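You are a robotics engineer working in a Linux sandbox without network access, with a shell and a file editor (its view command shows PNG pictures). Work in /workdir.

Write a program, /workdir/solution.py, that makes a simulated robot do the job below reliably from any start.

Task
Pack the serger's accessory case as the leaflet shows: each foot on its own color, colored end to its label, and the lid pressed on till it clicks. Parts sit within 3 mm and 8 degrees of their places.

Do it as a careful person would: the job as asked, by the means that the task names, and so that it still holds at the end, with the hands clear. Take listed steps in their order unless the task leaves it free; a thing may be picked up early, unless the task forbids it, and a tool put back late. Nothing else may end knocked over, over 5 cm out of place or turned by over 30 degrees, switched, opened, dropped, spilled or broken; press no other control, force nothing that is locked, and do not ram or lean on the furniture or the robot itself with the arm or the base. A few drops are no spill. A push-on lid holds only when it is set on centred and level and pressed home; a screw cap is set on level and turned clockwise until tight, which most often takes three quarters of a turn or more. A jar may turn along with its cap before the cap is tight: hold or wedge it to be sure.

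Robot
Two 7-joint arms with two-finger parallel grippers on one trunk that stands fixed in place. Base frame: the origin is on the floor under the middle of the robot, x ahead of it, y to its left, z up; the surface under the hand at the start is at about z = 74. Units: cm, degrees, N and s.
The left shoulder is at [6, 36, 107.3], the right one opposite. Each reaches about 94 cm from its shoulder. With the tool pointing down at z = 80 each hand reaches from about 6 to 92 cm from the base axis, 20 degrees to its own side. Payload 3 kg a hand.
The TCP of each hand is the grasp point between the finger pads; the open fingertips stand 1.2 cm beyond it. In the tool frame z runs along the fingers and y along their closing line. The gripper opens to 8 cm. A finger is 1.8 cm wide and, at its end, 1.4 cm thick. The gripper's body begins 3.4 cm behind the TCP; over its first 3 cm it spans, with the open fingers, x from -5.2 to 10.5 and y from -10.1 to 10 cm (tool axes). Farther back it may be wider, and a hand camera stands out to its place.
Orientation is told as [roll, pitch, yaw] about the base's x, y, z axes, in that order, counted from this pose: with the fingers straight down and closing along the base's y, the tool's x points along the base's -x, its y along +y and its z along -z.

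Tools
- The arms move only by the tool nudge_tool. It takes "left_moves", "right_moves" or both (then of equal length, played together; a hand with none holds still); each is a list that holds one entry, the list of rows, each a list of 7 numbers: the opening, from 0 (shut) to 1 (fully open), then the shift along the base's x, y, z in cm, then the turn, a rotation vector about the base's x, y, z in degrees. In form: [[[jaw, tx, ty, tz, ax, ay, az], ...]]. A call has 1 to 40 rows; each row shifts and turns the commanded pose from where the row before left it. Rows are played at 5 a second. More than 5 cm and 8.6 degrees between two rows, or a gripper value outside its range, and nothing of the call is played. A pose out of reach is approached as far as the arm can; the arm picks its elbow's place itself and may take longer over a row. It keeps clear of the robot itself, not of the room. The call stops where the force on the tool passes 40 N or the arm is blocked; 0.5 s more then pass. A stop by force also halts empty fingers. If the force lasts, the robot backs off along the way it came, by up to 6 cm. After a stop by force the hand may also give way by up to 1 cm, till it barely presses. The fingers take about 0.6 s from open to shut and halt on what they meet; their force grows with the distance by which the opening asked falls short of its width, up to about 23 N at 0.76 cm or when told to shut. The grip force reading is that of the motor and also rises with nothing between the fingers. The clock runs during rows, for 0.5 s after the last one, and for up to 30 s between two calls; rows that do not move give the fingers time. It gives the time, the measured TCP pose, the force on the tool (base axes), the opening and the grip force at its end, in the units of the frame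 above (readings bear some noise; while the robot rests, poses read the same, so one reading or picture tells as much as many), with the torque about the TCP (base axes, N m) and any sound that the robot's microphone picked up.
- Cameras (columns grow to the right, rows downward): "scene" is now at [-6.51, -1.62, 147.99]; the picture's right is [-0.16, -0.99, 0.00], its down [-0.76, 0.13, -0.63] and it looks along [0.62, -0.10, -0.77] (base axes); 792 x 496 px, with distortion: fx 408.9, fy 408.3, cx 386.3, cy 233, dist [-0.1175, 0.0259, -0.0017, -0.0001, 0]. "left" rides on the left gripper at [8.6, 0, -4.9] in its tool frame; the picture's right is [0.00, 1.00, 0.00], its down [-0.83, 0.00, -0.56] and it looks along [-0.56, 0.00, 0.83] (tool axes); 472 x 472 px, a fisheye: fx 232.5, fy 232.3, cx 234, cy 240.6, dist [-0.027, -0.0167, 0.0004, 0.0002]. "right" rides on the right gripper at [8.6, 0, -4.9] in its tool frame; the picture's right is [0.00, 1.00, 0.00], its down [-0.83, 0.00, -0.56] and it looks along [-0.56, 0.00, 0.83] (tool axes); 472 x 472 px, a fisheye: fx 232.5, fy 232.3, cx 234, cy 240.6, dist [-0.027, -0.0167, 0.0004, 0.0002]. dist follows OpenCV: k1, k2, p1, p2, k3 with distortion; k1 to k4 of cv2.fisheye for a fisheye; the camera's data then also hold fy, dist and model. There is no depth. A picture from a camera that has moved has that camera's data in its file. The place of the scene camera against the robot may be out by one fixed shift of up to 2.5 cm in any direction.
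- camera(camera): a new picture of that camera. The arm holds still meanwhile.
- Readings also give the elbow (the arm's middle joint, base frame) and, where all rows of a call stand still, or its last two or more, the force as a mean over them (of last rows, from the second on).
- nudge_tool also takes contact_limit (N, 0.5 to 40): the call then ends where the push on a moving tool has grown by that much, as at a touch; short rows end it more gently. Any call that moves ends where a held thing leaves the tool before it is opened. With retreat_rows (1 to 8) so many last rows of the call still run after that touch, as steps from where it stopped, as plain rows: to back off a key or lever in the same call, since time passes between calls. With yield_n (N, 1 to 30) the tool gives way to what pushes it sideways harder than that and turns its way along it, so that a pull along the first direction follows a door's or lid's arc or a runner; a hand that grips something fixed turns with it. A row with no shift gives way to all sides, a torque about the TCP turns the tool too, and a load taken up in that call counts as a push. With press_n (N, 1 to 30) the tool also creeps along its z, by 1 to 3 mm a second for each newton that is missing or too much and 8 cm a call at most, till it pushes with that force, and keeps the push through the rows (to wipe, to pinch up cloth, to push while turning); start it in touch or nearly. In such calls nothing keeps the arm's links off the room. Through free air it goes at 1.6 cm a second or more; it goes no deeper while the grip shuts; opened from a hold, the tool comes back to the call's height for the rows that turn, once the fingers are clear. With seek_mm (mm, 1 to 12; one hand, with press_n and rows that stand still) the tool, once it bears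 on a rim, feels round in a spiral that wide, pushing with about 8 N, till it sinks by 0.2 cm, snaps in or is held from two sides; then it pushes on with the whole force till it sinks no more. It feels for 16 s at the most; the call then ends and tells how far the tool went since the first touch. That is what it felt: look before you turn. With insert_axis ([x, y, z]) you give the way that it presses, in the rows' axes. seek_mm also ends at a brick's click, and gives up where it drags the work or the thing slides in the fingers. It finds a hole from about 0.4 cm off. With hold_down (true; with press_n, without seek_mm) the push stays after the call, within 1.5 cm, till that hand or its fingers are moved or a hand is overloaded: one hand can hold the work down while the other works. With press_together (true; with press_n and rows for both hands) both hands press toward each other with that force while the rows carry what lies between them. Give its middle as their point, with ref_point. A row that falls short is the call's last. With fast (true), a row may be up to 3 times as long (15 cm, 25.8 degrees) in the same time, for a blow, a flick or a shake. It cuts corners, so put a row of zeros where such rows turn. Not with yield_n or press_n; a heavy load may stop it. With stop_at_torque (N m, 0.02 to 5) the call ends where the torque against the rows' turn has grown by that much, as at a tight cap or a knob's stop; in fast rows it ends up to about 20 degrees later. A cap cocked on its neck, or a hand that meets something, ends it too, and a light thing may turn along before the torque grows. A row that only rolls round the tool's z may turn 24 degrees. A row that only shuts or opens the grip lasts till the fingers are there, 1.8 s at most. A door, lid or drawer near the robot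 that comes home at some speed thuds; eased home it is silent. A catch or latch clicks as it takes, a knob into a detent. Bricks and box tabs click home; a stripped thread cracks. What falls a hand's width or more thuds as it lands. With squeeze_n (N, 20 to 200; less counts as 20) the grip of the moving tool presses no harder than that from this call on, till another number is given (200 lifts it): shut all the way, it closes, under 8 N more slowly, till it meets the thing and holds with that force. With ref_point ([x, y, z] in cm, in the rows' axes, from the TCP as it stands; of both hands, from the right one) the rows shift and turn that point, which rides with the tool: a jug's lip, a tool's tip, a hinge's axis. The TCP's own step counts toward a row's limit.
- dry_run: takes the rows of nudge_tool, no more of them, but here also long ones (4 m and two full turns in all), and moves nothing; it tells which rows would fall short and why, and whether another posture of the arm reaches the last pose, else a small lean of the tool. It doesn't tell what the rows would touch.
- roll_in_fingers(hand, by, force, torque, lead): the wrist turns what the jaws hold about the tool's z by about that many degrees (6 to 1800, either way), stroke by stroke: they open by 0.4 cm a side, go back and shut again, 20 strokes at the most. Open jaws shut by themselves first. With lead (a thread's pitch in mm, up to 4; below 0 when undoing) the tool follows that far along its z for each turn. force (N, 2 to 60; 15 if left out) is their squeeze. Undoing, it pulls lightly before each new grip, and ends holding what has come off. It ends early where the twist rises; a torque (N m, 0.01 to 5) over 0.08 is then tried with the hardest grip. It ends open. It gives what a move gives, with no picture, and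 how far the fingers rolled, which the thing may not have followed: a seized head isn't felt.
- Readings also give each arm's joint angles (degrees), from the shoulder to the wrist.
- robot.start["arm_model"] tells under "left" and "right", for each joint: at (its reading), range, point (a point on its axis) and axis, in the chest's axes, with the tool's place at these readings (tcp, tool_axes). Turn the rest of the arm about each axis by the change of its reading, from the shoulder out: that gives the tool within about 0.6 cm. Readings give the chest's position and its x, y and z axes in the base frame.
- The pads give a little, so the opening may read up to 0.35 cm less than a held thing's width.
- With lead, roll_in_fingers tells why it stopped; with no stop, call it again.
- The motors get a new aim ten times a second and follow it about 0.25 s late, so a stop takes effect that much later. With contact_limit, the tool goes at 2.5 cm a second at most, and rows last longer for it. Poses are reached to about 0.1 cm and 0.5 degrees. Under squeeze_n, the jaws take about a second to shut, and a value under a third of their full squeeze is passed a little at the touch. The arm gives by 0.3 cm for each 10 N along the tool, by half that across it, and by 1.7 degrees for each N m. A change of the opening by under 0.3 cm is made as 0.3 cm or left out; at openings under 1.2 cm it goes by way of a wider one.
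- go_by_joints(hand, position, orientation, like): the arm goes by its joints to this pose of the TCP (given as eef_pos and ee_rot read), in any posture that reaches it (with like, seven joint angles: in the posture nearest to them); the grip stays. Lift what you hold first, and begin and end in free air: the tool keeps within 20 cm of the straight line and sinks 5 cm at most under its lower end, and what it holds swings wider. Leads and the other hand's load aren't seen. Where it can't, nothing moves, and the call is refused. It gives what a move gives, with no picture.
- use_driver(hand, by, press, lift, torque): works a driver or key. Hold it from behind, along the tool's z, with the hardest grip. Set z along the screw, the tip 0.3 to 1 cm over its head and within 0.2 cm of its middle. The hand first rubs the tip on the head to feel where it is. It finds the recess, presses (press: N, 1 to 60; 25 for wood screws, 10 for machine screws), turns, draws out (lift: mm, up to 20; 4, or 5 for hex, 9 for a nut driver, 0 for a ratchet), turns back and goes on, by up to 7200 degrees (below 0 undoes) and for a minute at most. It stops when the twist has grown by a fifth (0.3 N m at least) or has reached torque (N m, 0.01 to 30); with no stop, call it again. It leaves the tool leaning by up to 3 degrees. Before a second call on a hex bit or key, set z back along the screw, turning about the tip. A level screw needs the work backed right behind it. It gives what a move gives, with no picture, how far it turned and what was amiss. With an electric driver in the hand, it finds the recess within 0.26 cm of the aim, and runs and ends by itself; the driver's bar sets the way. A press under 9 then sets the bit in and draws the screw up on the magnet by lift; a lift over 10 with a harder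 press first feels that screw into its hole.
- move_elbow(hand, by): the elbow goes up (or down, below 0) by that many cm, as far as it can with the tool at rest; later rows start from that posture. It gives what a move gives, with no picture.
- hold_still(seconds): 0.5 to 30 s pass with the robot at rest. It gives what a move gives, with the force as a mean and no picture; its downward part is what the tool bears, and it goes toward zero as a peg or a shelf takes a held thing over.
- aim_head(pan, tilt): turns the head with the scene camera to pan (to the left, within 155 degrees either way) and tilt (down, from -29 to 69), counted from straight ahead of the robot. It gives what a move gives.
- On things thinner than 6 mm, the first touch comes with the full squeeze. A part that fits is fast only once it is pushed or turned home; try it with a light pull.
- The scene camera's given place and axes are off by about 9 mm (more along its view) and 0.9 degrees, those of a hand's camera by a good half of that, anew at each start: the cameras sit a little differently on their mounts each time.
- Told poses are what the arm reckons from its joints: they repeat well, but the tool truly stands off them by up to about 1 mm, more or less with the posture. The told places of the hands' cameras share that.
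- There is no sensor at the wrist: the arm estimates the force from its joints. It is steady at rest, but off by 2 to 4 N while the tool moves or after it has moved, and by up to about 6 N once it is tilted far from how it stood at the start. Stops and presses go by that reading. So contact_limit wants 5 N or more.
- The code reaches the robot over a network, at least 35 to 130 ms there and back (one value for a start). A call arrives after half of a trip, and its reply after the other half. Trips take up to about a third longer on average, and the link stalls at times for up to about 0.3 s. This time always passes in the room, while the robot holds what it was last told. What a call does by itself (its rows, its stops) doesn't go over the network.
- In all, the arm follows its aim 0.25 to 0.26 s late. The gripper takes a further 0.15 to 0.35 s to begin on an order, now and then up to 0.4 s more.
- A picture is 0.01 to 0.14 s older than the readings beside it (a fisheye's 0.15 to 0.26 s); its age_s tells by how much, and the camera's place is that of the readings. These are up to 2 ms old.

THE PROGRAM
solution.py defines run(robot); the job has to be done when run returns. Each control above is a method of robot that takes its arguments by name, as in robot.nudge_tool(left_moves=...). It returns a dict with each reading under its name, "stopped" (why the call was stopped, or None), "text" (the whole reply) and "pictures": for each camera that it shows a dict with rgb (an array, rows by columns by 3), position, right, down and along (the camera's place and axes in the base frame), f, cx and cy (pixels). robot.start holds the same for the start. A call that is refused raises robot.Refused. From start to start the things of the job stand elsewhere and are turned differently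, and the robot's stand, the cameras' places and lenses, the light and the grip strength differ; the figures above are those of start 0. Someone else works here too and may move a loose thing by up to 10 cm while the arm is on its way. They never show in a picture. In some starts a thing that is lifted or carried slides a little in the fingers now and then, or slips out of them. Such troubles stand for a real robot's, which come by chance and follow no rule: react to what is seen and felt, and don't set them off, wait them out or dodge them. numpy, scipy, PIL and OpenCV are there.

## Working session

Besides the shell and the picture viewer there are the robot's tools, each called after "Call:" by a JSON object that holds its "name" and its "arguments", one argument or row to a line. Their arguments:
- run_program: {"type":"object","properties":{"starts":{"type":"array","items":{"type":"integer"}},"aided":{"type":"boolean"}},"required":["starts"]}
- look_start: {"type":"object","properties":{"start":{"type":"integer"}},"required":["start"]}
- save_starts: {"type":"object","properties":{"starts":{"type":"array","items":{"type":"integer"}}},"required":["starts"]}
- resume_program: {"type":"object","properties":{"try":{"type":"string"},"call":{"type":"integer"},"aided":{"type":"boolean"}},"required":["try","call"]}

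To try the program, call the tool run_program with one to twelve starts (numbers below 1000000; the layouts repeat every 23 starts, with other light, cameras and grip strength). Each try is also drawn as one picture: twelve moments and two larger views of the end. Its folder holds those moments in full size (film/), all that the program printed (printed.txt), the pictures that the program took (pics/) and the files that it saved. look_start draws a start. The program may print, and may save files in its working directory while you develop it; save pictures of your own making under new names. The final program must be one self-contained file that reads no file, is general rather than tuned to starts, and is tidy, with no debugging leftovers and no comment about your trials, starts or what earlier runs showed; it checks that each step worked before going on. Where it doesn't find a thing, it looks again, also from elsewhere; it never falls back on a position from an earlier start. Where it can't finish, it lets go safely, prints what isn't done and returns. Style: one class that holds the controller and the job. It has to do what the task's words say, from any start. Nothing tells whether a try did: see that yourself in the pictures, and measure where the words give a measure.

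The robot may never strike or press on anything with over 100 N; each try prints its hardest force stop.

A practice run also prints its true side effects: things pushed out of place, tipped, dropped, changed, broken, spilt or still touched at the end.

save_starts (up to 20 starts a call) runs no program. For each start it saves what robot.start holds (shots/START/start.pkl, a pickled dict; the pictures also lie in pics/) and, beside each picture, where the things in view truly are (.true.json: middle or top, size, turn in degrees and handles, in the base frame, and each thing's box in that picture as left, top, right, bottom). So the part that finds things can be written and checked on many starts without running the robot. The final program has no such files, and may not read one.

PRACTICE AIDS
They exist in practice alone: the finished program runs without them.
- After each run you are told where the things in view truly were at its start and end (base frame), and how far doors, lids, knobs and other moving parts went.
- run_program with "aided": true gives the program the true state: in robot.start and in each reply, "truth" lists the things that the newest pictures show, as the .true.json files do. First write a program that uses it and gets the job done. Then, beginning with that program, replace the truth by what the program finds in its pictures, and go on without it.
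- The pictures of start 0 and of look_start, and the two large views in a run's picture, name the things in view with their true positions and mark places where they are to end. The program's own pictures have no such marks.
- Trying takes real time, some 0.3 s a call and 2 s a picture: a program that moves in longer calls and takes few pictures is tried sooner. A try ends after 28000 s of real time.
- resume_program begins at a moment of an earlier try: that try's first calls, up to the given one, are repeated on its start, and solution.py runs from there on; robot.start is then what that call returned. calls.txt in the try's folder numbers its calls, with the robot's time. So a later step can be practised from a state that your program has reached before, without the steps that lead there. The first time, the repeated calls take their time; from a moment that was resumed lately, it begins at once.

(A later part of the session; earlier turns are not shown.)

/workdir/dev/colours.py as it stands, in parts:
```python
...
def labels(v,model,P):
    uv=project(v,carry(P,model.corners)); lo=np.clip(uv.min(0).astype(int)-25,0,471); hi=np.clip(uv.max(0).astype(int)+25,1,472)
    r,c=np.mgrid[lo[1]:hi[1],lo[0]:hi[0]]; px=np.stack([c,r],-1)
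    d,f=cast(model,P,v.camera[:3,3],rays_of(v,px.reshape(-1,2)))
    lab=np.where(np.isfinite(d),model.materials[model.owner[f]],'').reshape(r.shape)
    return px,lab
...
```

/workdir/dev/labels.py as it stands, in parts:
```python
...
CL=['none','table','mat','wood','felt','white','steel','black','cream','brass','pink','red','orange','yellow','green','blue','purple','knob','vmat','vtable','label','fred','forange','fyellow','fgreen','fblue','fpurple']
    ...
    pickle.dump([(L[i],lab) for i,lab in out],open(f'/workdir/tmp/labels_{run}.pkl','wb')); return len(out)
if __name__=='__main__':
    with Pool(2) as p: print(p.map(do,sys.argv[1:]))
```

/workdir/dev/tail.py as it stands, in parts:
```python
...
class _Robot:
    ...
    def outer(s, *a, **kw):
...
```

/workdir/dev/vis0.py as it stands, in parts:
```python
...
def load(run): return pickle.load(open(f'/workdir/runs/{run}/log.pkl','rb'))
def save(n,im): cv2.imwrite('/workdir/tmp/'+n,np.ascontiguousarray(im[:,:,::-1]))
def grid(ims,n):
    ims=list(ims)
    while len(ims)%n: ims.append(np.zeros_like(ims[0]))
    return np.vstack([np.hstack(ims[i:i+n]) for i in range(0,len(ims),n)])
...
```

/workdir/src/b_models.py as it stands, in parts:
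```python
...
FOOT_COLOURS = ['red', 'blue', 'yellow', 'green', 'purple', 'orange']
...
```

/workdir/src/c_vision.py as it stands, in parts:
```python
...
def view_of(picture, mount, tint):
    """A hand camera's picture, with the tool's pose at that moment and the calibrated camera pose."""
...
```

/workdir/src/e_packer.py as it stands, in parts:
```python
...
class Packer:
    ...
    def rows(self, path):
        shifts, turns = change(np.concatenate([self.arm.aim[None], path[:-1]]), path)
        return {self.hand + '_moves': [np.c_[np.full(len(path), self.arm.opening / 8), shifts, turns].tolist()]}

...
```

```bash
cd /workdir; cat > dev/pix.py <<'EOF'
exec(open('/workdir/dev/labels.py').read().split("if __name__")[0])
def samples(per=120):
    rng=np.random.default_rng(0); rows=[]
    for f in sorted(glob.glob('/workdir/tmp/labels_*.pkl')):
        for n,(e,lab) in enumerate(pickle.load(open(f,'rb'))):
            v=view_of(e['picture'],e['mount'],e['tint'])
            # local level from labelled mat/table
            ref=np.where(lab==2,3.9,np.where(lab==1,4.75,0)).astype(np.float32); w=(ref>0).astype(np.float32)
            lev=cv2.GaussianBlur((v.brightness-ref)*w,(0,0),20)/(cv2.GaussianBlur(w,(0,0),20)+1e-4)
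            for k in range(1,len(CL)):
                ys,xs=np.nonzero(lab==k)
                if not len(ys): continue
                j=rng.choice(len(ys),min(len(ys)//2+1,per*(4 if k<3 else 1)),replace=False); ys,xs=ys[j],xs[j]
                rows.append(np.c_[np.full(len(ys),k),v.hue[ys,xs],v.brightness[ys,xs],lev[ys,xs],np.full(len(ys),hash(f)%1000)])
    return np.vstack(rows)
if __name__=='__main__':
    S=samples(); np.save('/workdir/tmp/pix.npy',S)
    for k,n in enumerate(CL):
        s=S[S[:,0]==k]
        if len(s): print('%-8s %6d hue %s %s  b %s rel %s'%(n,len(s),np.percentile(s[:,1],(5,50,95)).round(2),np.percentile(s[:,2],(5,50,95)).round(2),np.percentile(s[:,3],(5,50,95)).round(1),np.percentile(s[:,3]-s[:,4],(5,50,95)).round(1)))
EOF
python3 dev/pix.py
cat > tmp/l2.py <<'EOF'
exec(open('/workdir/dev/labels.py').read().split("if __name__")[0])
S=np.load('/workdir/tmp/pix.npy'); rng=np.random.default_rng(0)
col={'table':(200,150,80),'mat':(0,160,0),'wood':(255,90,0),'knob':(255,0,0),'vmat':(0,220,220),'vtable':(120,120,255),'black':(0,0,0),'white':(255,0,255),'cream':(200,200,0),'felt':(130,130,130)}
def plot(names,fx,fy,xr,yr,t):
    im=np.full((480,620,3),255,np.uint8); P=[]
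    for n in names:
        s=S[S[:,0]==CL.index(n)]; s=s[rng.choice(len(s),2500)]; P+=[(x,y,n) for x,y in zip(fx(s),fy(s))]
    rng.shuffle(P)
    for x,y,n in P: cv2.circle(im,(int((float(x)-xr[0])/(xr[1]-xr[0])*620),int((yr[1]-float(y))/(yr[1]-yr[0])*480)),1,col[n],-1)
    cv2.putText(im,t+' x%s y%s'%(xr,yr),(3,14),0,.45,(0,0,0),1,cv2.LINE_AA)
    for i,n in enumerate(names): cv2.putText(im,n,(3,30+14*i),0,.45,col[n],1,cv2.LINE_AA)
    return im
A=['table','wood','knob','vtable','cream']; B=['mat','vmat','black','white','table']
save('a.png',grid([plot(A,lambda s:s[:,1],lambda s:s[:,2],(-.1,.45),(-.7,0),'hue'),plot(A,lambda s:s[:,3],lambda s:s[:,1]-s[:,2],(3,5.6),(0,1),'b vs r/b'),plot(A,lambda s:s[:,3]-s[:,4],lambda s:s[:,1]-s[:,2],(3,5.6),(0,1),'rel vs r/b'),
 plot(B,lambda s:s[:,1],lambda s:s[:,2],(-.6,.3),(-.4,.2),'hue'),plot(B,lambda s:s[:,3],lambda s:s[:,1],(1.5,5.6),(-.6,.3),'b vs r/g'),plot(B,lambda s:s[:,3]-s[:,4],lambda s:s[:,1],(1.5,5.6),(-.6,.3),'rel vs r/g')],3))
EOF
python3 tmp/l2.py
```

```text
table    242373 hue [-0.3   0.14  0.18] [-0.27 -0.21 -0.03]  b [3.8 4.7 5.1] rel [4.4 4.7 4.9]
mat      239571 hue [-0.36 -0.3  -0.22] [-0.14 -0.05 -0.02]  b [3.3 4.2 4.5] rel [3.7 3.9 4.2]
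wood      50799 hue [0.03 0.21 0.32] [-0.6  -0.34 -0.21]  b [3.5 4.7 5.2] rel [3.1 4.4 5.1]
felt      35212 hue [0.04 0.11 0.31] [-0.51 -0.07  0.03]  b [3.5 4.1 4.4] rel [3.3 3.7 4.2]
white     29114 hue [-0.05 -0.    0.06] [-0.09  0.01  0.06]  b [3.9 4.8 5.4] rel [3.8 4.8 5.3]
steel     40561 hue [-0.14 -0.    0.23] [-0.24  0.03  0.11]  b [3.5 4.5 5.3] rel [3.7 4.5 5.4]
black     26390 hue [-0.29  0.    0.2 ] [-0.3  -0.01  0.08]  b [2.2 3.2 4. ] rel [2.1 3.3 4. ]
cream     23010 hue [-0.    0.07  0.2 ] [-0.61 -0.38 -0.25]  b [3.6 4.3 5.1] rel [3.4 4.5 5.1]
brass     13829 hue [0.06 0.26 0.45] [-1.62 -1.05 -0.64]  b [3.6 4.3 5.1] rel [3.5 4.4 5.1]
pink      21570 hue [0.37 0.49 0.6 ] [0.13 0.24 0.28]  b [3.7 4.7 5.3] rel [3.4 4.7 5.3]
red       23830 hue [0.5  1.11 1.58] [-0.47 -0.06  0.06]  b [3.5 4.3 4.9] rel [3.4 4.3 4.9]
orange    16384 hue [0.38 0.7  0.91] [-1.56 -0.77 -0.19]  b [3.5 4.3 5.1] rel [3.5 4.4 5.1]
yellow    11432 hue [0.17 0.28 0.41] [-2.19 -1.14 -0.43]  b [3.8 4.5 5.1] rel [3.7 4.6 5.1]
green     15963 hue [-1.14 -0.73 -0.29] [-1.04 -0.66 -0.29]  b [2.9 3.8 4.5] rel [3.  3.8 4.6]
blue      12657 hue [-0.6  -0.31 -0.02] [0.28 0.61 0.79]  b [3.2 4.2 4.9] rel [3.1 4.3 5. ]
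purple    15612 hue [0.12 0.36 0.59] [0.3  0.71 0.99]  b [3.  4.  4.8] rel [3.1 4.2 4.9]
knob       8562 hue [0.09 0.2  0.24] [-0.44 -0.34 -0.21]  b [4.  4.6 5.2] rel [3.9 4.4 5.1]
vmat      11499 hue [-0.23 -0.19 -0.11] [-0.02  0.01  0.04]  b [4.2 4.4 4.6] rel [3.8 4.1 4.5]
vtable     3562 hue [-0.2   0.01  0.06] [-0.13 -0.05  0.04]  b [4.1 4.5 4.8] rel [4.  4.5 4.8]
label     25935 hue [-0.01  0.01  0.04] [-0.04  0.01  0.04]  b [4.4 5.  5.3] rel [4.3 4.8 5.4]
fred      12899 hue [0.01 0.9  1.39] [-0.68 -0.11  0.06]  b [3.7 4.7 5.1] rel [3.7 4.6 5.1]
forange    9574 hue [-0.01  0.59  0.72] [-1.08 -0.69  0.06]  b [3.9 4.9 5.3] rel [3.7 4.6 5.2]
fyellow    7389 hue [-0.03  0.21  0.34] [-1.6  -0.94  0.07]  b [3.8 5.  5.3] rel [3.7 4.7 5.2]
fgreen    10642 hue [-0.9  -0.45  0.17] [-0.85 -0.62  0.04]  b [3.7 4.5 4.8] rel [3.4 4.2 4.7]
fblue      8151 hue [-0.57 -0.05  0.25] [-0.24  0.4   0.77]  b [3.9 4.7 5.2] rel [3.5 4.5 5.1]
fpurple   10951 hue [-0.02  0.35  0.45] [-0.2   0.5   0.85]  b [3.8 4.6 5. ] rel [3.6 4.3 5. ]
```

View /workdir/tmp/a.png

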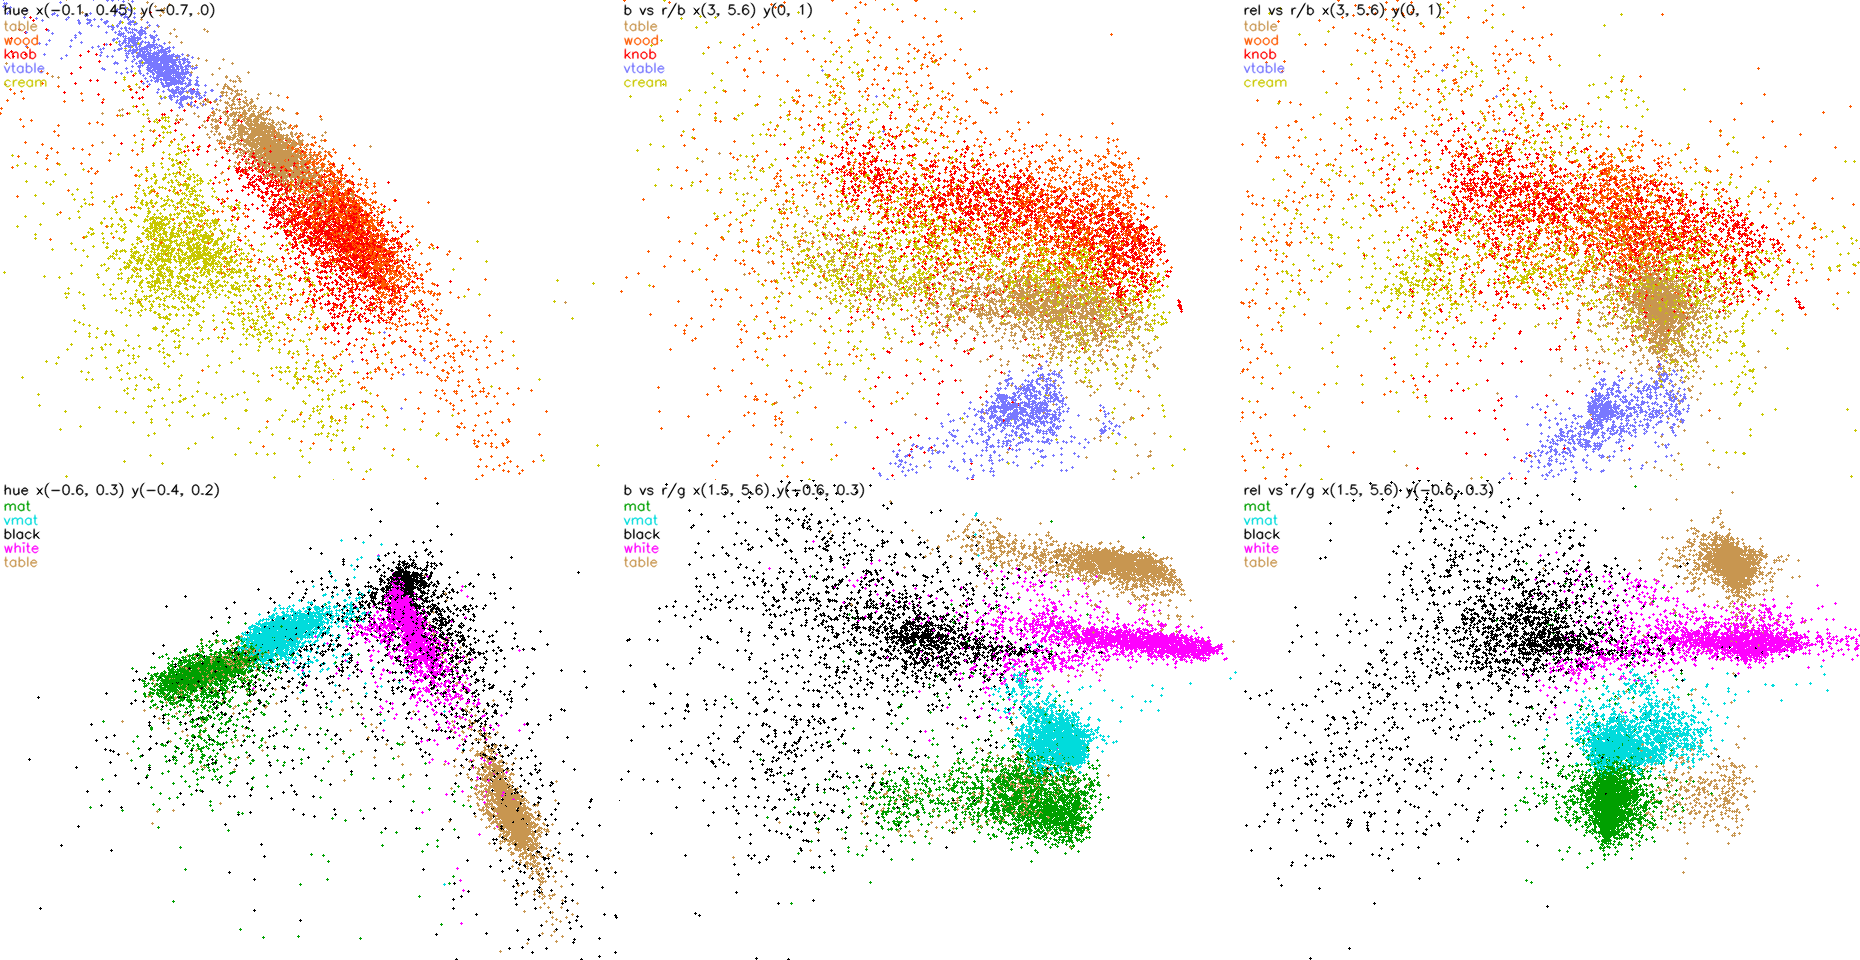

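```bash
cd /workdir; grep -H "survey mat" runs/017_start*/trace.txt | sed 's/runs.017_start//; s/.trace.txt//' | cut -c1-130 | awk -F: '{if(c[$1]++<3) print}' | head -22
cat > dev/shades.py <<'EOF'
exec(open('/workdir/dev/labels.py').read().split("if __name__")[0])
S=np.load('/workdir/tmp/pix.npy')
def tfit(x,nu=6):
    m=np.median(x,0); C=np.diag((1.5*np.median(abs(x-m),0))**2)
    for _ in range(30):
        d2=np.einsum('ni,ij,nj->n',x-m,inv(C),x-m); w=(nu+3)/(nu+d2)*(d2<40); m=w@x/w.sum(); C=((x-m).T*w)@(x-m)/(d2<40).sum()
    return m,C
groups={'table':['table'],'mat':['mat'],'wood':['wood','knob'],'veiled mat':['vmat'],'veiled table':['vtable'],'felt':['felt'],'white':['white','label'],'steel':['steel'],'black':['black'],'cream':['cream'],'brass':['brass'],'pink':['pink']}
groups.update({c:[c,c,'f'+c] for c in ['red','orange','yellow','green','blue','purple']})
out=[]
for n,g in groups.items():
    x=np.vstack([S[S[:,0]==CL.index(k)][:,1:4] for k in g])
    if n=='table': x=x[x[:,0]>0]
    if n=='felt': x=x[x[:,1]>-.2]
    if n in FOOT_COLOURS: x=x[norm(x[:,:2],axis=1)>.2]
    m,C=tfit(x); C=C+np.diag([.012**2,.012**2,.15**2]); s=np.sqrt(np.diag(C)); R=C/np.outer(s,s)
    out.append("'%s': ((%.2f, %.2f, %.1f), (%.3f, %.3f, %.2f), (%.1f, %.1f, %.1f))"%(n,*m,*s,R[0,1],R[0,2],R[1,2])); print(out[-1], np.linalg.eigvalsh(R.round(1)).min().round(2))
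EOF
python3 dev/shades.py
```

```text
1:  57    95s r survey mat [66.01 -9.11 74.  ] leaflet [ 94.21 -18.66  73.97] true [93.9, -18.5, 87.3] (46.8s)
1: 128   245s l survey mat [66.   -9.09 74.  ] leaflet [ 94.23 -18.63  73.91] true [93.9, -18.5, 87.3] (46.2s)
1: 153   308s r survey mat [66.01 -9.12 73.99] leaflet [ 94.21 -18.66  73.96] true [93.9, -18.5, 87.3] (44.7s)
10:  57    93s r survey mat [71.24 -4.07 73.98] leaflet [99.17 -3.42 73.94] true [98.7, -3.3, 87.3] (50.0s)
10: 134   238s r survey mat [71.24 -4.12 73.97] leaflet [99.24 -3.41 73.9 ] true [98.7, -3.3, 87.3] (35.9s)
10: 167   315s l survey mat [71.21 -4.05 74.  ] leaflet [99.23 -3.38 73.91] true [98.7, -3.3, 87.3] (40.3s)
11:  57    96s r survey mat [66.16 -4.1  74.01] leaflet [94.54 -8.95 73.96] true [94.2, -8.7, 87.3] (44.8s)
11: 143   255s r survey mat [66.16 -4.1  74.01] leaflet [94.49 -8.9  73.94] true [94.2, -8.7, 87.3] (36.5s)
11: 240   425s r survey mat [66.15 -4.12 74.  ] leaflet [94.5  -9.08 73.93] true [94.2, -8.7, 87.3] (31.7s)
13:  57    86s r survey mat [71.27  1.   74.02] leaflet [99.73 -2.5  73.99] true [99.0, -2.4, 87.3] (46.3s)
13: 227   359s r survey mat [71.3   1.01 74.01] leaflet [99.77 -2.61 74.  ] true [99.0, -2.4, 87.3] (35.3s)
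13: 252   427s l survey mat [71.28  1.   74.01] leaflet [99.74 -2.5  73.95] true [99.0, -2.4, 87.3] (32.7s)
22:  57    88s r survey mat [66.14  5.97 73.99] leaflet [94.59  1.64 74.07] true [94.0, 1.8, 87.3] (49.8s)
22: 221   359s r survey mat [66.15  5.97 73.94] leaflet [94.29  1.76 73.96] true [94.0, 1.8, 87.3] (25.1s)
22: 246   421s l survey mat [66.14  5.94 74.  ] leaflet [94.5   1.62 73.94] true [94.0, 1.8, 87.3] (25.0s)
4:  57    99s r survey mat [76.13 -9.86 73.98] leaflet [105.2  -12.39  73.98] true [104.9, -12.2, 87.3] (49.0s)
4: 547   885s r survey mat [76.13 -9.91 73.99] leaflet [105.17 -12.42  74.05] true [104.9, -12.2, 87.3] (11.7s)
4: 574   942s l survey mat [76.1  -9.86 73.98] leaflet [105.2  -12.46  74.06] true [104.9, -12.2, 87.3] (11.8s)
7:  57    92s r survey mat [71.31 -3.99 74.01] leaflet [98.72 -6.62 73.97] true [98.2, -6.8, 87.3] (53.5s)
7: 296   472s r survey mat [71.34 -3.99 73.99] leaflet [98.92 -6.8  74.  ] true [98.2, -6.8, 87.3] (39.9s)
7: 321   542s l survey mat [71.3  -3.98 74.  ] leaflet [98.81 -6.64 73.94] true [98.2, -6.8, 87.3] (40.7s)
9:  57    89s r survey mat [66.14 -4.08 74.02] leaflet [ 95.02 -11.19  73.98] true [94.6, -11.0, 87.3] (50.9s)
'table': ((0.14, -0.22, 4.7), (0.023, 0.034, 0.30), (-0.6, -0.4, 0.3)) 0.39
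'mat': ((-0.30, -0.04, 4.2), (0.038, 0.021, 0.29), (0.4, -0.2, 0.2)) 0.45
'wood': ((0.21, -0.35, 4.7), (0.041, 0.080, 0.41), (-0.7, -0.1, 0.4)) 0.23
'veiled mat': ((-0.19, 0.01, 4.4), (0.032, 0.019, 0.19), (0.4, -0.2, -0.1)) 0.59
'veiled table': ((-0.03, -0.05, 4.5), (0.092, 0.061, 0.28), (-0.9, 0.6, -0.7)) 0.09
'felt': ((0.09, -0.04, 4.1), (0.042, 0.065, 0.25), (-0.9, 0.2, -0.3)) 0.09
'white': ((0.00, 0.01, 4.9), (0.021, 0.027, 0.33), (-0.6, -0.3, 0.4)) 0.39
'steel': ((0.00, 0.03, 4.6), (0.045, 0.053, 0.50), (-0.5, -0.4, 0.6)) 0.38
'black': ((-0.01, -0.01, 3.3), (0.106, 0.090, 0.52), (-0.2, 0.1, 0.5)) 0.42
'cream': ((0.07, -0.39, 4.4), (0.050, 0.087, 0.47), (-0.4, -0.1, 0.6)) 0.32
'brass': ((0.27, -1.08, 4.4), (0.111, 0.268, 0.43), (-0.5, 0.2, 0.4)) 0.25
'pink': ((0.49, 0.24, 4.8), (0.057, 0.032, 0.47), (0.3, -0.3, 0.3)) 0.4
'red': ((1.08, -0.09, 4.4), (0.274, 0.138, 0.45), (-0.2, -0.3, 0.4)) 0.58
'orange': ((0.66, -0.78, 4.5), (0.121, 0.333, 0.46), (-0.8, -0.4, 0.4)) 0.2
'yellow': ((0.27, -1.16, 4.6), (0.062, 0.437, 0.42), (-0.8, -0.6, 0.3)) 0.13
'green': ((-0.70, -0.65, 3.9), (0.239, 0.172, 0.50), (0.6, 0.3, 0.5)) 0.35
'blue': ((-0.31, 0.59, 4.3), (0.160, 0.131, 0.50), (-0.9, -0.2, 0.2)) 0.1
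'purple': ((0.36, 0.69, 4.2), (0.106, 0.167, 0.52), (0.8, -0.4, -0.2)) 0.17
```

```bash
cd /workdir && ls && wc -l src/*.py dev/*.py
```

```text
dev
pics
runs
shots
solution.py
src
start0
tmp
   157 src/a_geometry.py
    82 src/b_models.py
   351 src/c_vision.py
   287 src/d_planning.py
   447 src/e_packer.py
    46 dev/ba.py
     6 dev/build.py
    14 dev/cal.py
    41 dev/cam.py
    38 dev/colours.py
    83 dev/core0.py
    15 dev/dims.py
    31 dev/explore_head.py
    15 dev/ins.py
    51 dev/labels.py
    17 dev/leaf_scene.py
    23 dev/mkexp.py
    20 dev/pix.py
    17 dev/shades.py
     5 dev/sub.py
    37 dev/t_plan.py
    23 dev/t_scene.py
    19 dev/t_search.py
   115 dev/tail.py
    16 dev/v1.py
    18 dev/v2.py
     9 dev/v3.py
    17 dev/v4.py
    15 dev/v5.py
    57 dev/vis0.py
    35 dev/vis1.py
    31 dev/x_crutch.py
    15 dev/x_hop.py
    15 dev/x_seek.py
    20 dev/x_servo.py
    20 dev/x_wig.py
  2208 total
```

```bash
cd /workdir && cat src/a_geometry.py src/b_models.py
```

```text
"""Packs the serger's accessory case and presses its lid on.

Everything is found in the hand cameras' pictures. Lengths are in cm, angles in degrees, and a pose is a
4 x 4 matrix in the base frame.
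"""
from itertools import islice, product
from types import SimpleNamespace as Record

import cv2
import numpy as np
from numpy.linalg import inv, norm
from scipy.spatial import ConvexHull
from scipy.spatial.transform import Rotation

# ---------------------------------------------------------------------------------------------- geometry

X, Y, Z = np.eye(3)


def unit(vector):
    return vector / (norm(vector, axis=-1, keepdims=True) + 1e-12)


def pose_of(place=(0, 0, 0), turn=(0, 0, 0)):
    """Poses from places and rotation vectors; either may be a stack."""
    place, turn = np.broadcast_arrays(np.asarray(place, float), np.asarray(turn, float))
    pose = np.zeros(place.shape[:-1] + (4, 4))
    pose[..., :3, :3] = Rotation.from_rotvec(turn.copy(), degrees=True).as_matrix()
    pose[..., :3, 3], pose[..., 3, 3] = place, 1
    return pose


def pose_from_axes(x, y, z, place):
    return np.vstack([np.column_stack([x, y, z, place]), [0, 0, 0, 1]])


def moved(pose, shift=(0, 0, 0), turn=(0, 0, 0)):
    """The pose, shifted and turned about its own origin, both in base axes."""
    return pose_of(pose[..., :3, 3] + shift, turn) @ pose_of(-pose[..., :3, 3]) @ pose


def change(old, new):
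    """The shift and the turn that take one pose to another."""
    turn = Rotation.from_matrix(new[..., :3, :3] @ np.swapaxes(old[..., :3, :3], -1, -2))
    return new[..., :3, 3] - old[..., :3, 3], turn.as_rotvec(degrees=True)


def carry(pose, points):
    return np.asarray(points) @ np.swapaxes(pose[..., :3, :3], -1, -2) + (
        pose[:3, 3] if pose.ndim == 2 else pose[:, None, :3, 3])


def heading(vector):
    return np.degrees(np.arctan2(vector[..., 1], vector[..., 0]))


def angle(a, b):
    return np.degrees(np.arccos(np.clip((unit(a) * unit(b)).sum(-1), -1, 1)))


def turn_between(a, b):
    """The shortest turn that takes one direction to another."""
    return unit(np.cross(a, b)) * angle(a, b)[..., None]


def combinations(*choices):
    return np.array(list(product(*choices)), float).T


def box(material, xs, ys, zs):
    """A solid: its material and two rings of corners. A single number is a half width."""
    xs, ys, zs = [(-span, span) if np.isscalar(span) else span for span in (xs, ys, zs)]
    ring = [(xs[0], ys[0]), (xs[1], ys[0]), (xs[1], ys[1]), (xs[0], ys[1])]
    return material, np.array([[(x, y, z) for x, y in ring] for z in zs], float)


def slab(material, *ends):
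    """A solid between two level rectangles, each given as (xs, ys, z)."""
    return material, np.array([box(material, xs, ys, (z, z))[1][0] for xs, ys, z in ends])


def cone(material, axis, centre, span, radii, sides=12):
    turns = np.arange(sides) * 2 * np.pi / sides
    ring = np.outer(np.cos(turns), np.roll(axis, 1)) + np.outer(np.sin(turns), np.roll(axis, 2))
    return material, np.array([centre + axis * end + ring * radius for end, radius in zip(span, radii)])


def shape(*solids, spacing=0.2):
    """A model made of convex solids, with points spread along their edges and over their faces."""
    planes, edges, tangents, skin = [], [], [], []
    for index, (_, rings) in enumerate(solids):
        hull = ConvexHull(rings.reshape(-1, 3))
        planes.append(np.unique(hull.equations.round(5) + 0.0, axis=0))
        for a, b in zip(np.vstack([*rings, rings[0]]), np.vstack([*np.roll(rings, 1, axis=1), rings[1]])):
            count = int(norm(b - a) / spacing + 0.7)
            edges += [a + (b - a) * (i + 0.5) / count for i in range(count)]
            tangents += [unit(b - a)] * count
        for (a, b, c), plane in zip(hull.points[hull.simplices], hull.equations):
            area = norm(np.cross(b - a, c - a)) / 2
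            count = int(area / (1.6 * spacing) ** 2) + 1
            shares = (np.outer(np.arange(count), (0.7549, 0.5698)) + 1 / 3) % 1
            shares = np.where(shares.sum(1, keepdims=True) > 1, 1 - shares, shares)
            skin += [(*point, *plane[:3] * area / count, index) for point in a + shares @ [b - a, c - a]]
    single = np.unique(np.round(np.array(edges) / 0.05 + 0.013), axis=0, return_index=True)[1]
    counts = [len(faces) for faces in planes]
    corners, skin = np.vstack([rings.reshape(-1, 3) for _, rings in solids]), np.array(skin)
    model = Record(solids=solids, planes=np.vstack(planes), first=np.cumsum([0] + counts[:-1]),
                   owner=np.repeat(range(len(solids)), counts), materials=np.array([m for m, _ in solids]),
                   edges=np.array(edges)[single], tangents=np.array(tangents)[single], corners=corners,
                   low=corners.min(0), high=corners.max(0), exposure={})
    outside = clearance(model, np.eye(4), skin[:, :3] + 0.005 * unit(skin[:, 3:6])) > 0
    skin = skin[outside & (model.materials[skin[:, 6].astype(int)] != 'clear')]
    model.skin, model.facets, model.paint = skin[:, :3], skin[:, 3:6], model.materials[skin[:, 6].astype(int)]
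    return model


def cast(model, pose, eyes, rays):
    """For each ray from its eye: how far it goes to the model (inf if it misses), and the face it meets."""
    normals = model.planes[:, :3] @ pose[:3, :3].T
    slope = normals @ rays.T + 1e-12
    reach = -(normals @ np.atleast_2d(eyes - pose[:3, 3]).T + model.planes[:, 3:]) / slope
    entering = np.where(slope < 0, reach, -np.inf)
    enter = np.maximum.reduceat(entering, model.first)
    leave = np.minimum.reduceat(np.where(slope > 0, reach, np.inf), model.first)
    enter[(enter > leave) | (enter < 0)] = np.inf
    return enter.min(0), np.where(model.owner[:, None] == enter.argmin(0), entering, -np.inf).argmax(0)


def clearance(model, pose, points):
    """How far points lie outside the model, face by face (below 0 inside it)."""
    heights = carry(inv(pose), points) @ model.planes[:, :3].T + model.planes[:, 3]
    return np.maximum.reduceat(heights, model.first, axis=-1).min(-1)


def exposed(model, direction):
    """Which of the model's face points can be seen from a direction in its own axes."""
    if direction not in model.exposure:
        way = unit(np.array(direction, float))
        model.exposure[direction] = cast(model, np.eye(4), model.skin + 200 * way, -way[None])[0] > 199.8
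    return model.exposure[direction]


def ground_under(supports, points):
    """The height of the table, or of the highest support, under each point."""
    heights = np.full(points.shape[:-1], TABLE_TOP)
    for model, pose in supports:
        over = (abs(carry(inv(pose), points)[..., :2]) < model.high[:2]).all(-1)
        heights[over] = np.maximum(heights[over], pose[2, 3] + model.high[2])
    return heights


def settled(model, poses, supports):
    """The poses, raised or lowered till the model touches what is under it."""
    points = carry(poses, model.edges[::3])
    gaps = (points[..., 2] - ground_under(supports, points)).min(-1)
    return moved(poses, np.multiply.outer(max(model.low[2], 0) - gaps, Z))

# ------------------------------------------------------------------------------------------------ models

TABLE_TOP = 74.0
MAT = shape(box('mat', 15, 38, (0, 0.9)), spacing=1.0)
POCKET_FLOOR = 1.5
FOOT_COLOURS = ['red', 'blue', 'yellow', 'green', 'purple', 'orange']
FOOT_PLACES = dict(zip(FOOT_COLOURS, np.linspace(-9.5, 9.5, 6)))
RECESSES = [((-10.6, -5.9), (0.55, 3.15)), ((-5.9, -3.7), (1.16, 2.54)), ((-1.19, 4.81), (0.95, 2.75)),
            ((7.48, 9.58), (0.8, 2.9)), ((-10.6, -3.6), (4.65, 6.05)), ((-3.6, -0.8), (4.35, 6.35)),
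            ((2.53, 8.13), (4.65, 6.05)), ((8.13, 9.53), (4.05, 6.65))]
CASE = shape(box('wood', 12.35, 7.77, (0, 1.2)), box('wood', 11.8, 7.2, (1.2, 1.99)),
             *[box('felt', xs, ys, (1.99, 2)) for xs, ys in RECESSES],
             *[box(colour, (x - 1, x + 1), (-5.27, -0.67), (1.99, 2)) for colour, x in FOOT_PLACES.items()],
             *[box('white', (x - 1.71, x + 1.71), (-6.78, -5.56), (1.99, 2)) for x in FOOT_PLACES.values()], spacing=0.4)


def foot(colour, top, trim):
    """A presser foot along x: a steel sole, the coloured block at -x and two walls that end in steel."""
    solids = [box('steel', 2.18, 0.87, (0.05, 0.22)), box(colour, (-2.09, -0.35), 0.87, (0.22, top))]
    for side in (-1, 1):
        solids += [box(colour, (-0.35, 0.85), (0.61 * side, 0.89 * side), (0.22, 1.04)),
                   box('steel', (0.85, 2.07), (0.57 * side, 0.83 * side), (0.22, 1.19))]
    trims = {'wheel': [cone('steel', Z, X * -1.27, (top, top + 0.32), (0.48, 0.48))],
             'roller': [box('steel', (-1.45, -1.0), 0.65, (top, top + 0.16))],
             'wires': [box('steel', (-1.87, -0.47), ys, (top, top + 0.07)) for ys in ((-0.33, -0.23), (0.23, 0.33))]}
    return shape(*solids, *trims[trim])


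def part(name, model, mark, seat, turn=0, grips=(0, 0.3, -0.3), rolls=(90, -90, 180), spins=(0,)):
    """A part with the material that marks it, its pose in the case, the places along it to grip (best first),
    the sides that it can lie on, and the turns after which it looks the same."""
    return Record(name=name, model=model, outline=model, mark=mark, seat=pose_of((*seat, POCKET_FLOOR), Z * turn),
                  depth=0.5, hover=3.2, grips=grips, grip_height=0.75, tilt=12, spins=spins,
                  rests=[(0, 0.0)] + [(roll, 0.3) for roll in rolls])


THIMBLE = shape(*[cone('brass', Z, 0, span, radii) for span, radii in [
    ((0, 0.22), (0.95, 0.95)), ((0.22, 1.77), (0.87, 0.77)), ((1.77, 2.08), (0.77, 0.55)), ((2.08, 2.2), (0.55, 0.15))]])
NEEDLE_CASE = shape(box('pink', 2.85, 0.76, (0.08, 1.45)))
OIL = shape(box('cream', (-3.28, 1.08), 1.15, (0.08, 1.65)), box('white', (-2.57, 0.44), 0.8, (1.65, 1.7)),
            cone('red', X, Z * 0.85, (1.08, 1.98), (0.56, 0.56)), cone('red', X, Z * 0.85, (1.98, 3.35), (0.33, 0.17)))
INSERTER = shape(box('black', (-3.4, 2.22), 0.6, (0, 1.22)), box('black', (2.22, 3.38), 1.17, (0, 1.38)),
                 *[box('white', (2.66, 2.94), ys, (1.38, 1.4)) for ys in ((-0.54, -0.26), (0.26, 0.54))])
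BRUSH = shape(box('white', (-4.8, 2.25), 0.59, (0, 1.21)), box('steel', (2.25, 3.14), 0.72, (0, 1.25)),
              box('black', (3.14, 4.76), 0.84, (0.03, 1.16)))

# In the leaflet's order.
PARTS = [part(name + ' foot', foot(colour, top, trim), colour, (FOOT_PLACES[colour], -2.97), 90)
         for name, colour, top, trim in [('piping', 'yellow', 1.34, 'wires'), ('elastic', 'blue', 1.22, 'roller'),
                                         ('blind hem', 'red', 1.18, 'wheel'), ('cording', 'orange', 1.47, 'wires'),
                                         ('ruffle', 'purple', 1.38, 'roller'), ('beading', 'green', 1.3, 'wheel')]] + [
    part('thimble', THIMBLE, 'brass', (8.53, 1.85), 90, grips=(0,), rolls=(90,), spins=range(0, 360, 30)),
    part('needle case', NEEDLE_CASE, 'pink', (1.81, 1.85), grips=(0, 0.4, -0.4, 1.7, -1.7), rolls=(), spins=(0, 180)),
    part('oil bottle', OIL, 'cream', (-7.15, 1.85), grips=(-0.45, -1.2, -2.2)),
    part('needle inserter', INSERTER, 'black', (6.03, 5.35), grips=(0.3, -0.3, 0.8, -1.2, -2.3), rolls=(90,)),
    part('looper brush', BRUSH, 'white', (-5.7, 5.35), grips=(0.9, 0.3, -1, -2.4, -3.5, 3.6), rolls=(90,))]

FINGER = shape(box('black', 0.9, (0, 1.4), (-0.5, 1.22)), slab('steel', (1.1, (2.0, 3.3), -2.2), (0.9, (0.3, 1.4), -0.5)),
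               box('steel', 1.1, (1.6, 3.3), (-3.4, -2.2)), spacing=0.4)
HAND = shape(box('hand', 2.4, 10.1, (-10.5, -3.4)), box('hand', (-5.2, -2.4), 2, (-7.8, -3.8)),
             box('hand', (7.5, 11), 1.5, (-7.8, -4.3)), box('hand', (2.4, 7.5), 1.5, (-9, -7)),
             cone('hand', Z, 0, (-26, -10.5), (4.5, 4.5)), cone('hand', Z, 0, (-16, -12), (10, 10)), spacing=1.3)
KNOB = box('wood', 2.95, 0.79, (3.6, 5.6))
LID = Record(name='lid', model=shape(box('clear', 12.15, 7.55, (0, 3.6)), KNOB, spacing=0.25), outline=shape(KNOB),
             mark='wood', seat=pose_of(Z * 1.2), depth=0.8, hover=4.2, grips=(0,), grip_height=4.3, tilt=2, spins=(0, 180),
             rests=[(0, 0.0)])
THINGS = {thing.name: thing for thing in [*PARTS, LID]}
CASE_BLOCK = shape(box('wood', 12.35, 7.77, (0, 2)), spacing=1.0)
EMPTY_CASE = Record(name='case', model=CASE, mark='purple', rests=[(0, 0.0)], tilt=0)
LEAFLET = shape(slab('white', ((0, 19.3), 21, 0), ((9.5, 9.8), 21, 26.5)), spacing=1.0)
LEAFLET_FOOT = shape(slab('white', ((0, 0.1), 21, 0), ((1.1, 1.2), 21, 3)), box('bare', (-2.5, 0), 24, (-0.01, 0)),
                     box('bare', (0, 5), (-25, -22), (-0.01, 0)), box('bare', (0, 5), (22, 25), (-0.01, 0)), spacing=0.6)
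# Round the mat: the corners of the work area, which begins at the table's edge, what lies beyond it on either side,
# and every place where the leaflet might stand.
WORK_AREA = np.array([(-41.5, -46), (30, 60)])
SURROUNDS = shape(box('bare', 60, (62, 70), (0, 80)), box('bare', 60, (-70, -44), (0, 8)), spacing=10)
LEAFLET_ROW = shape(slab('white', ((17, 37), 45, 0), ((26.5, 27.5), 45, 26.5)), spacing=10)


def fingers(tool, opening):
    return [(FINGER, tool @ pose_of(turn=Z * turn) @ pose_of(Y * opening / 2)) for turn in (0, 180)]
```

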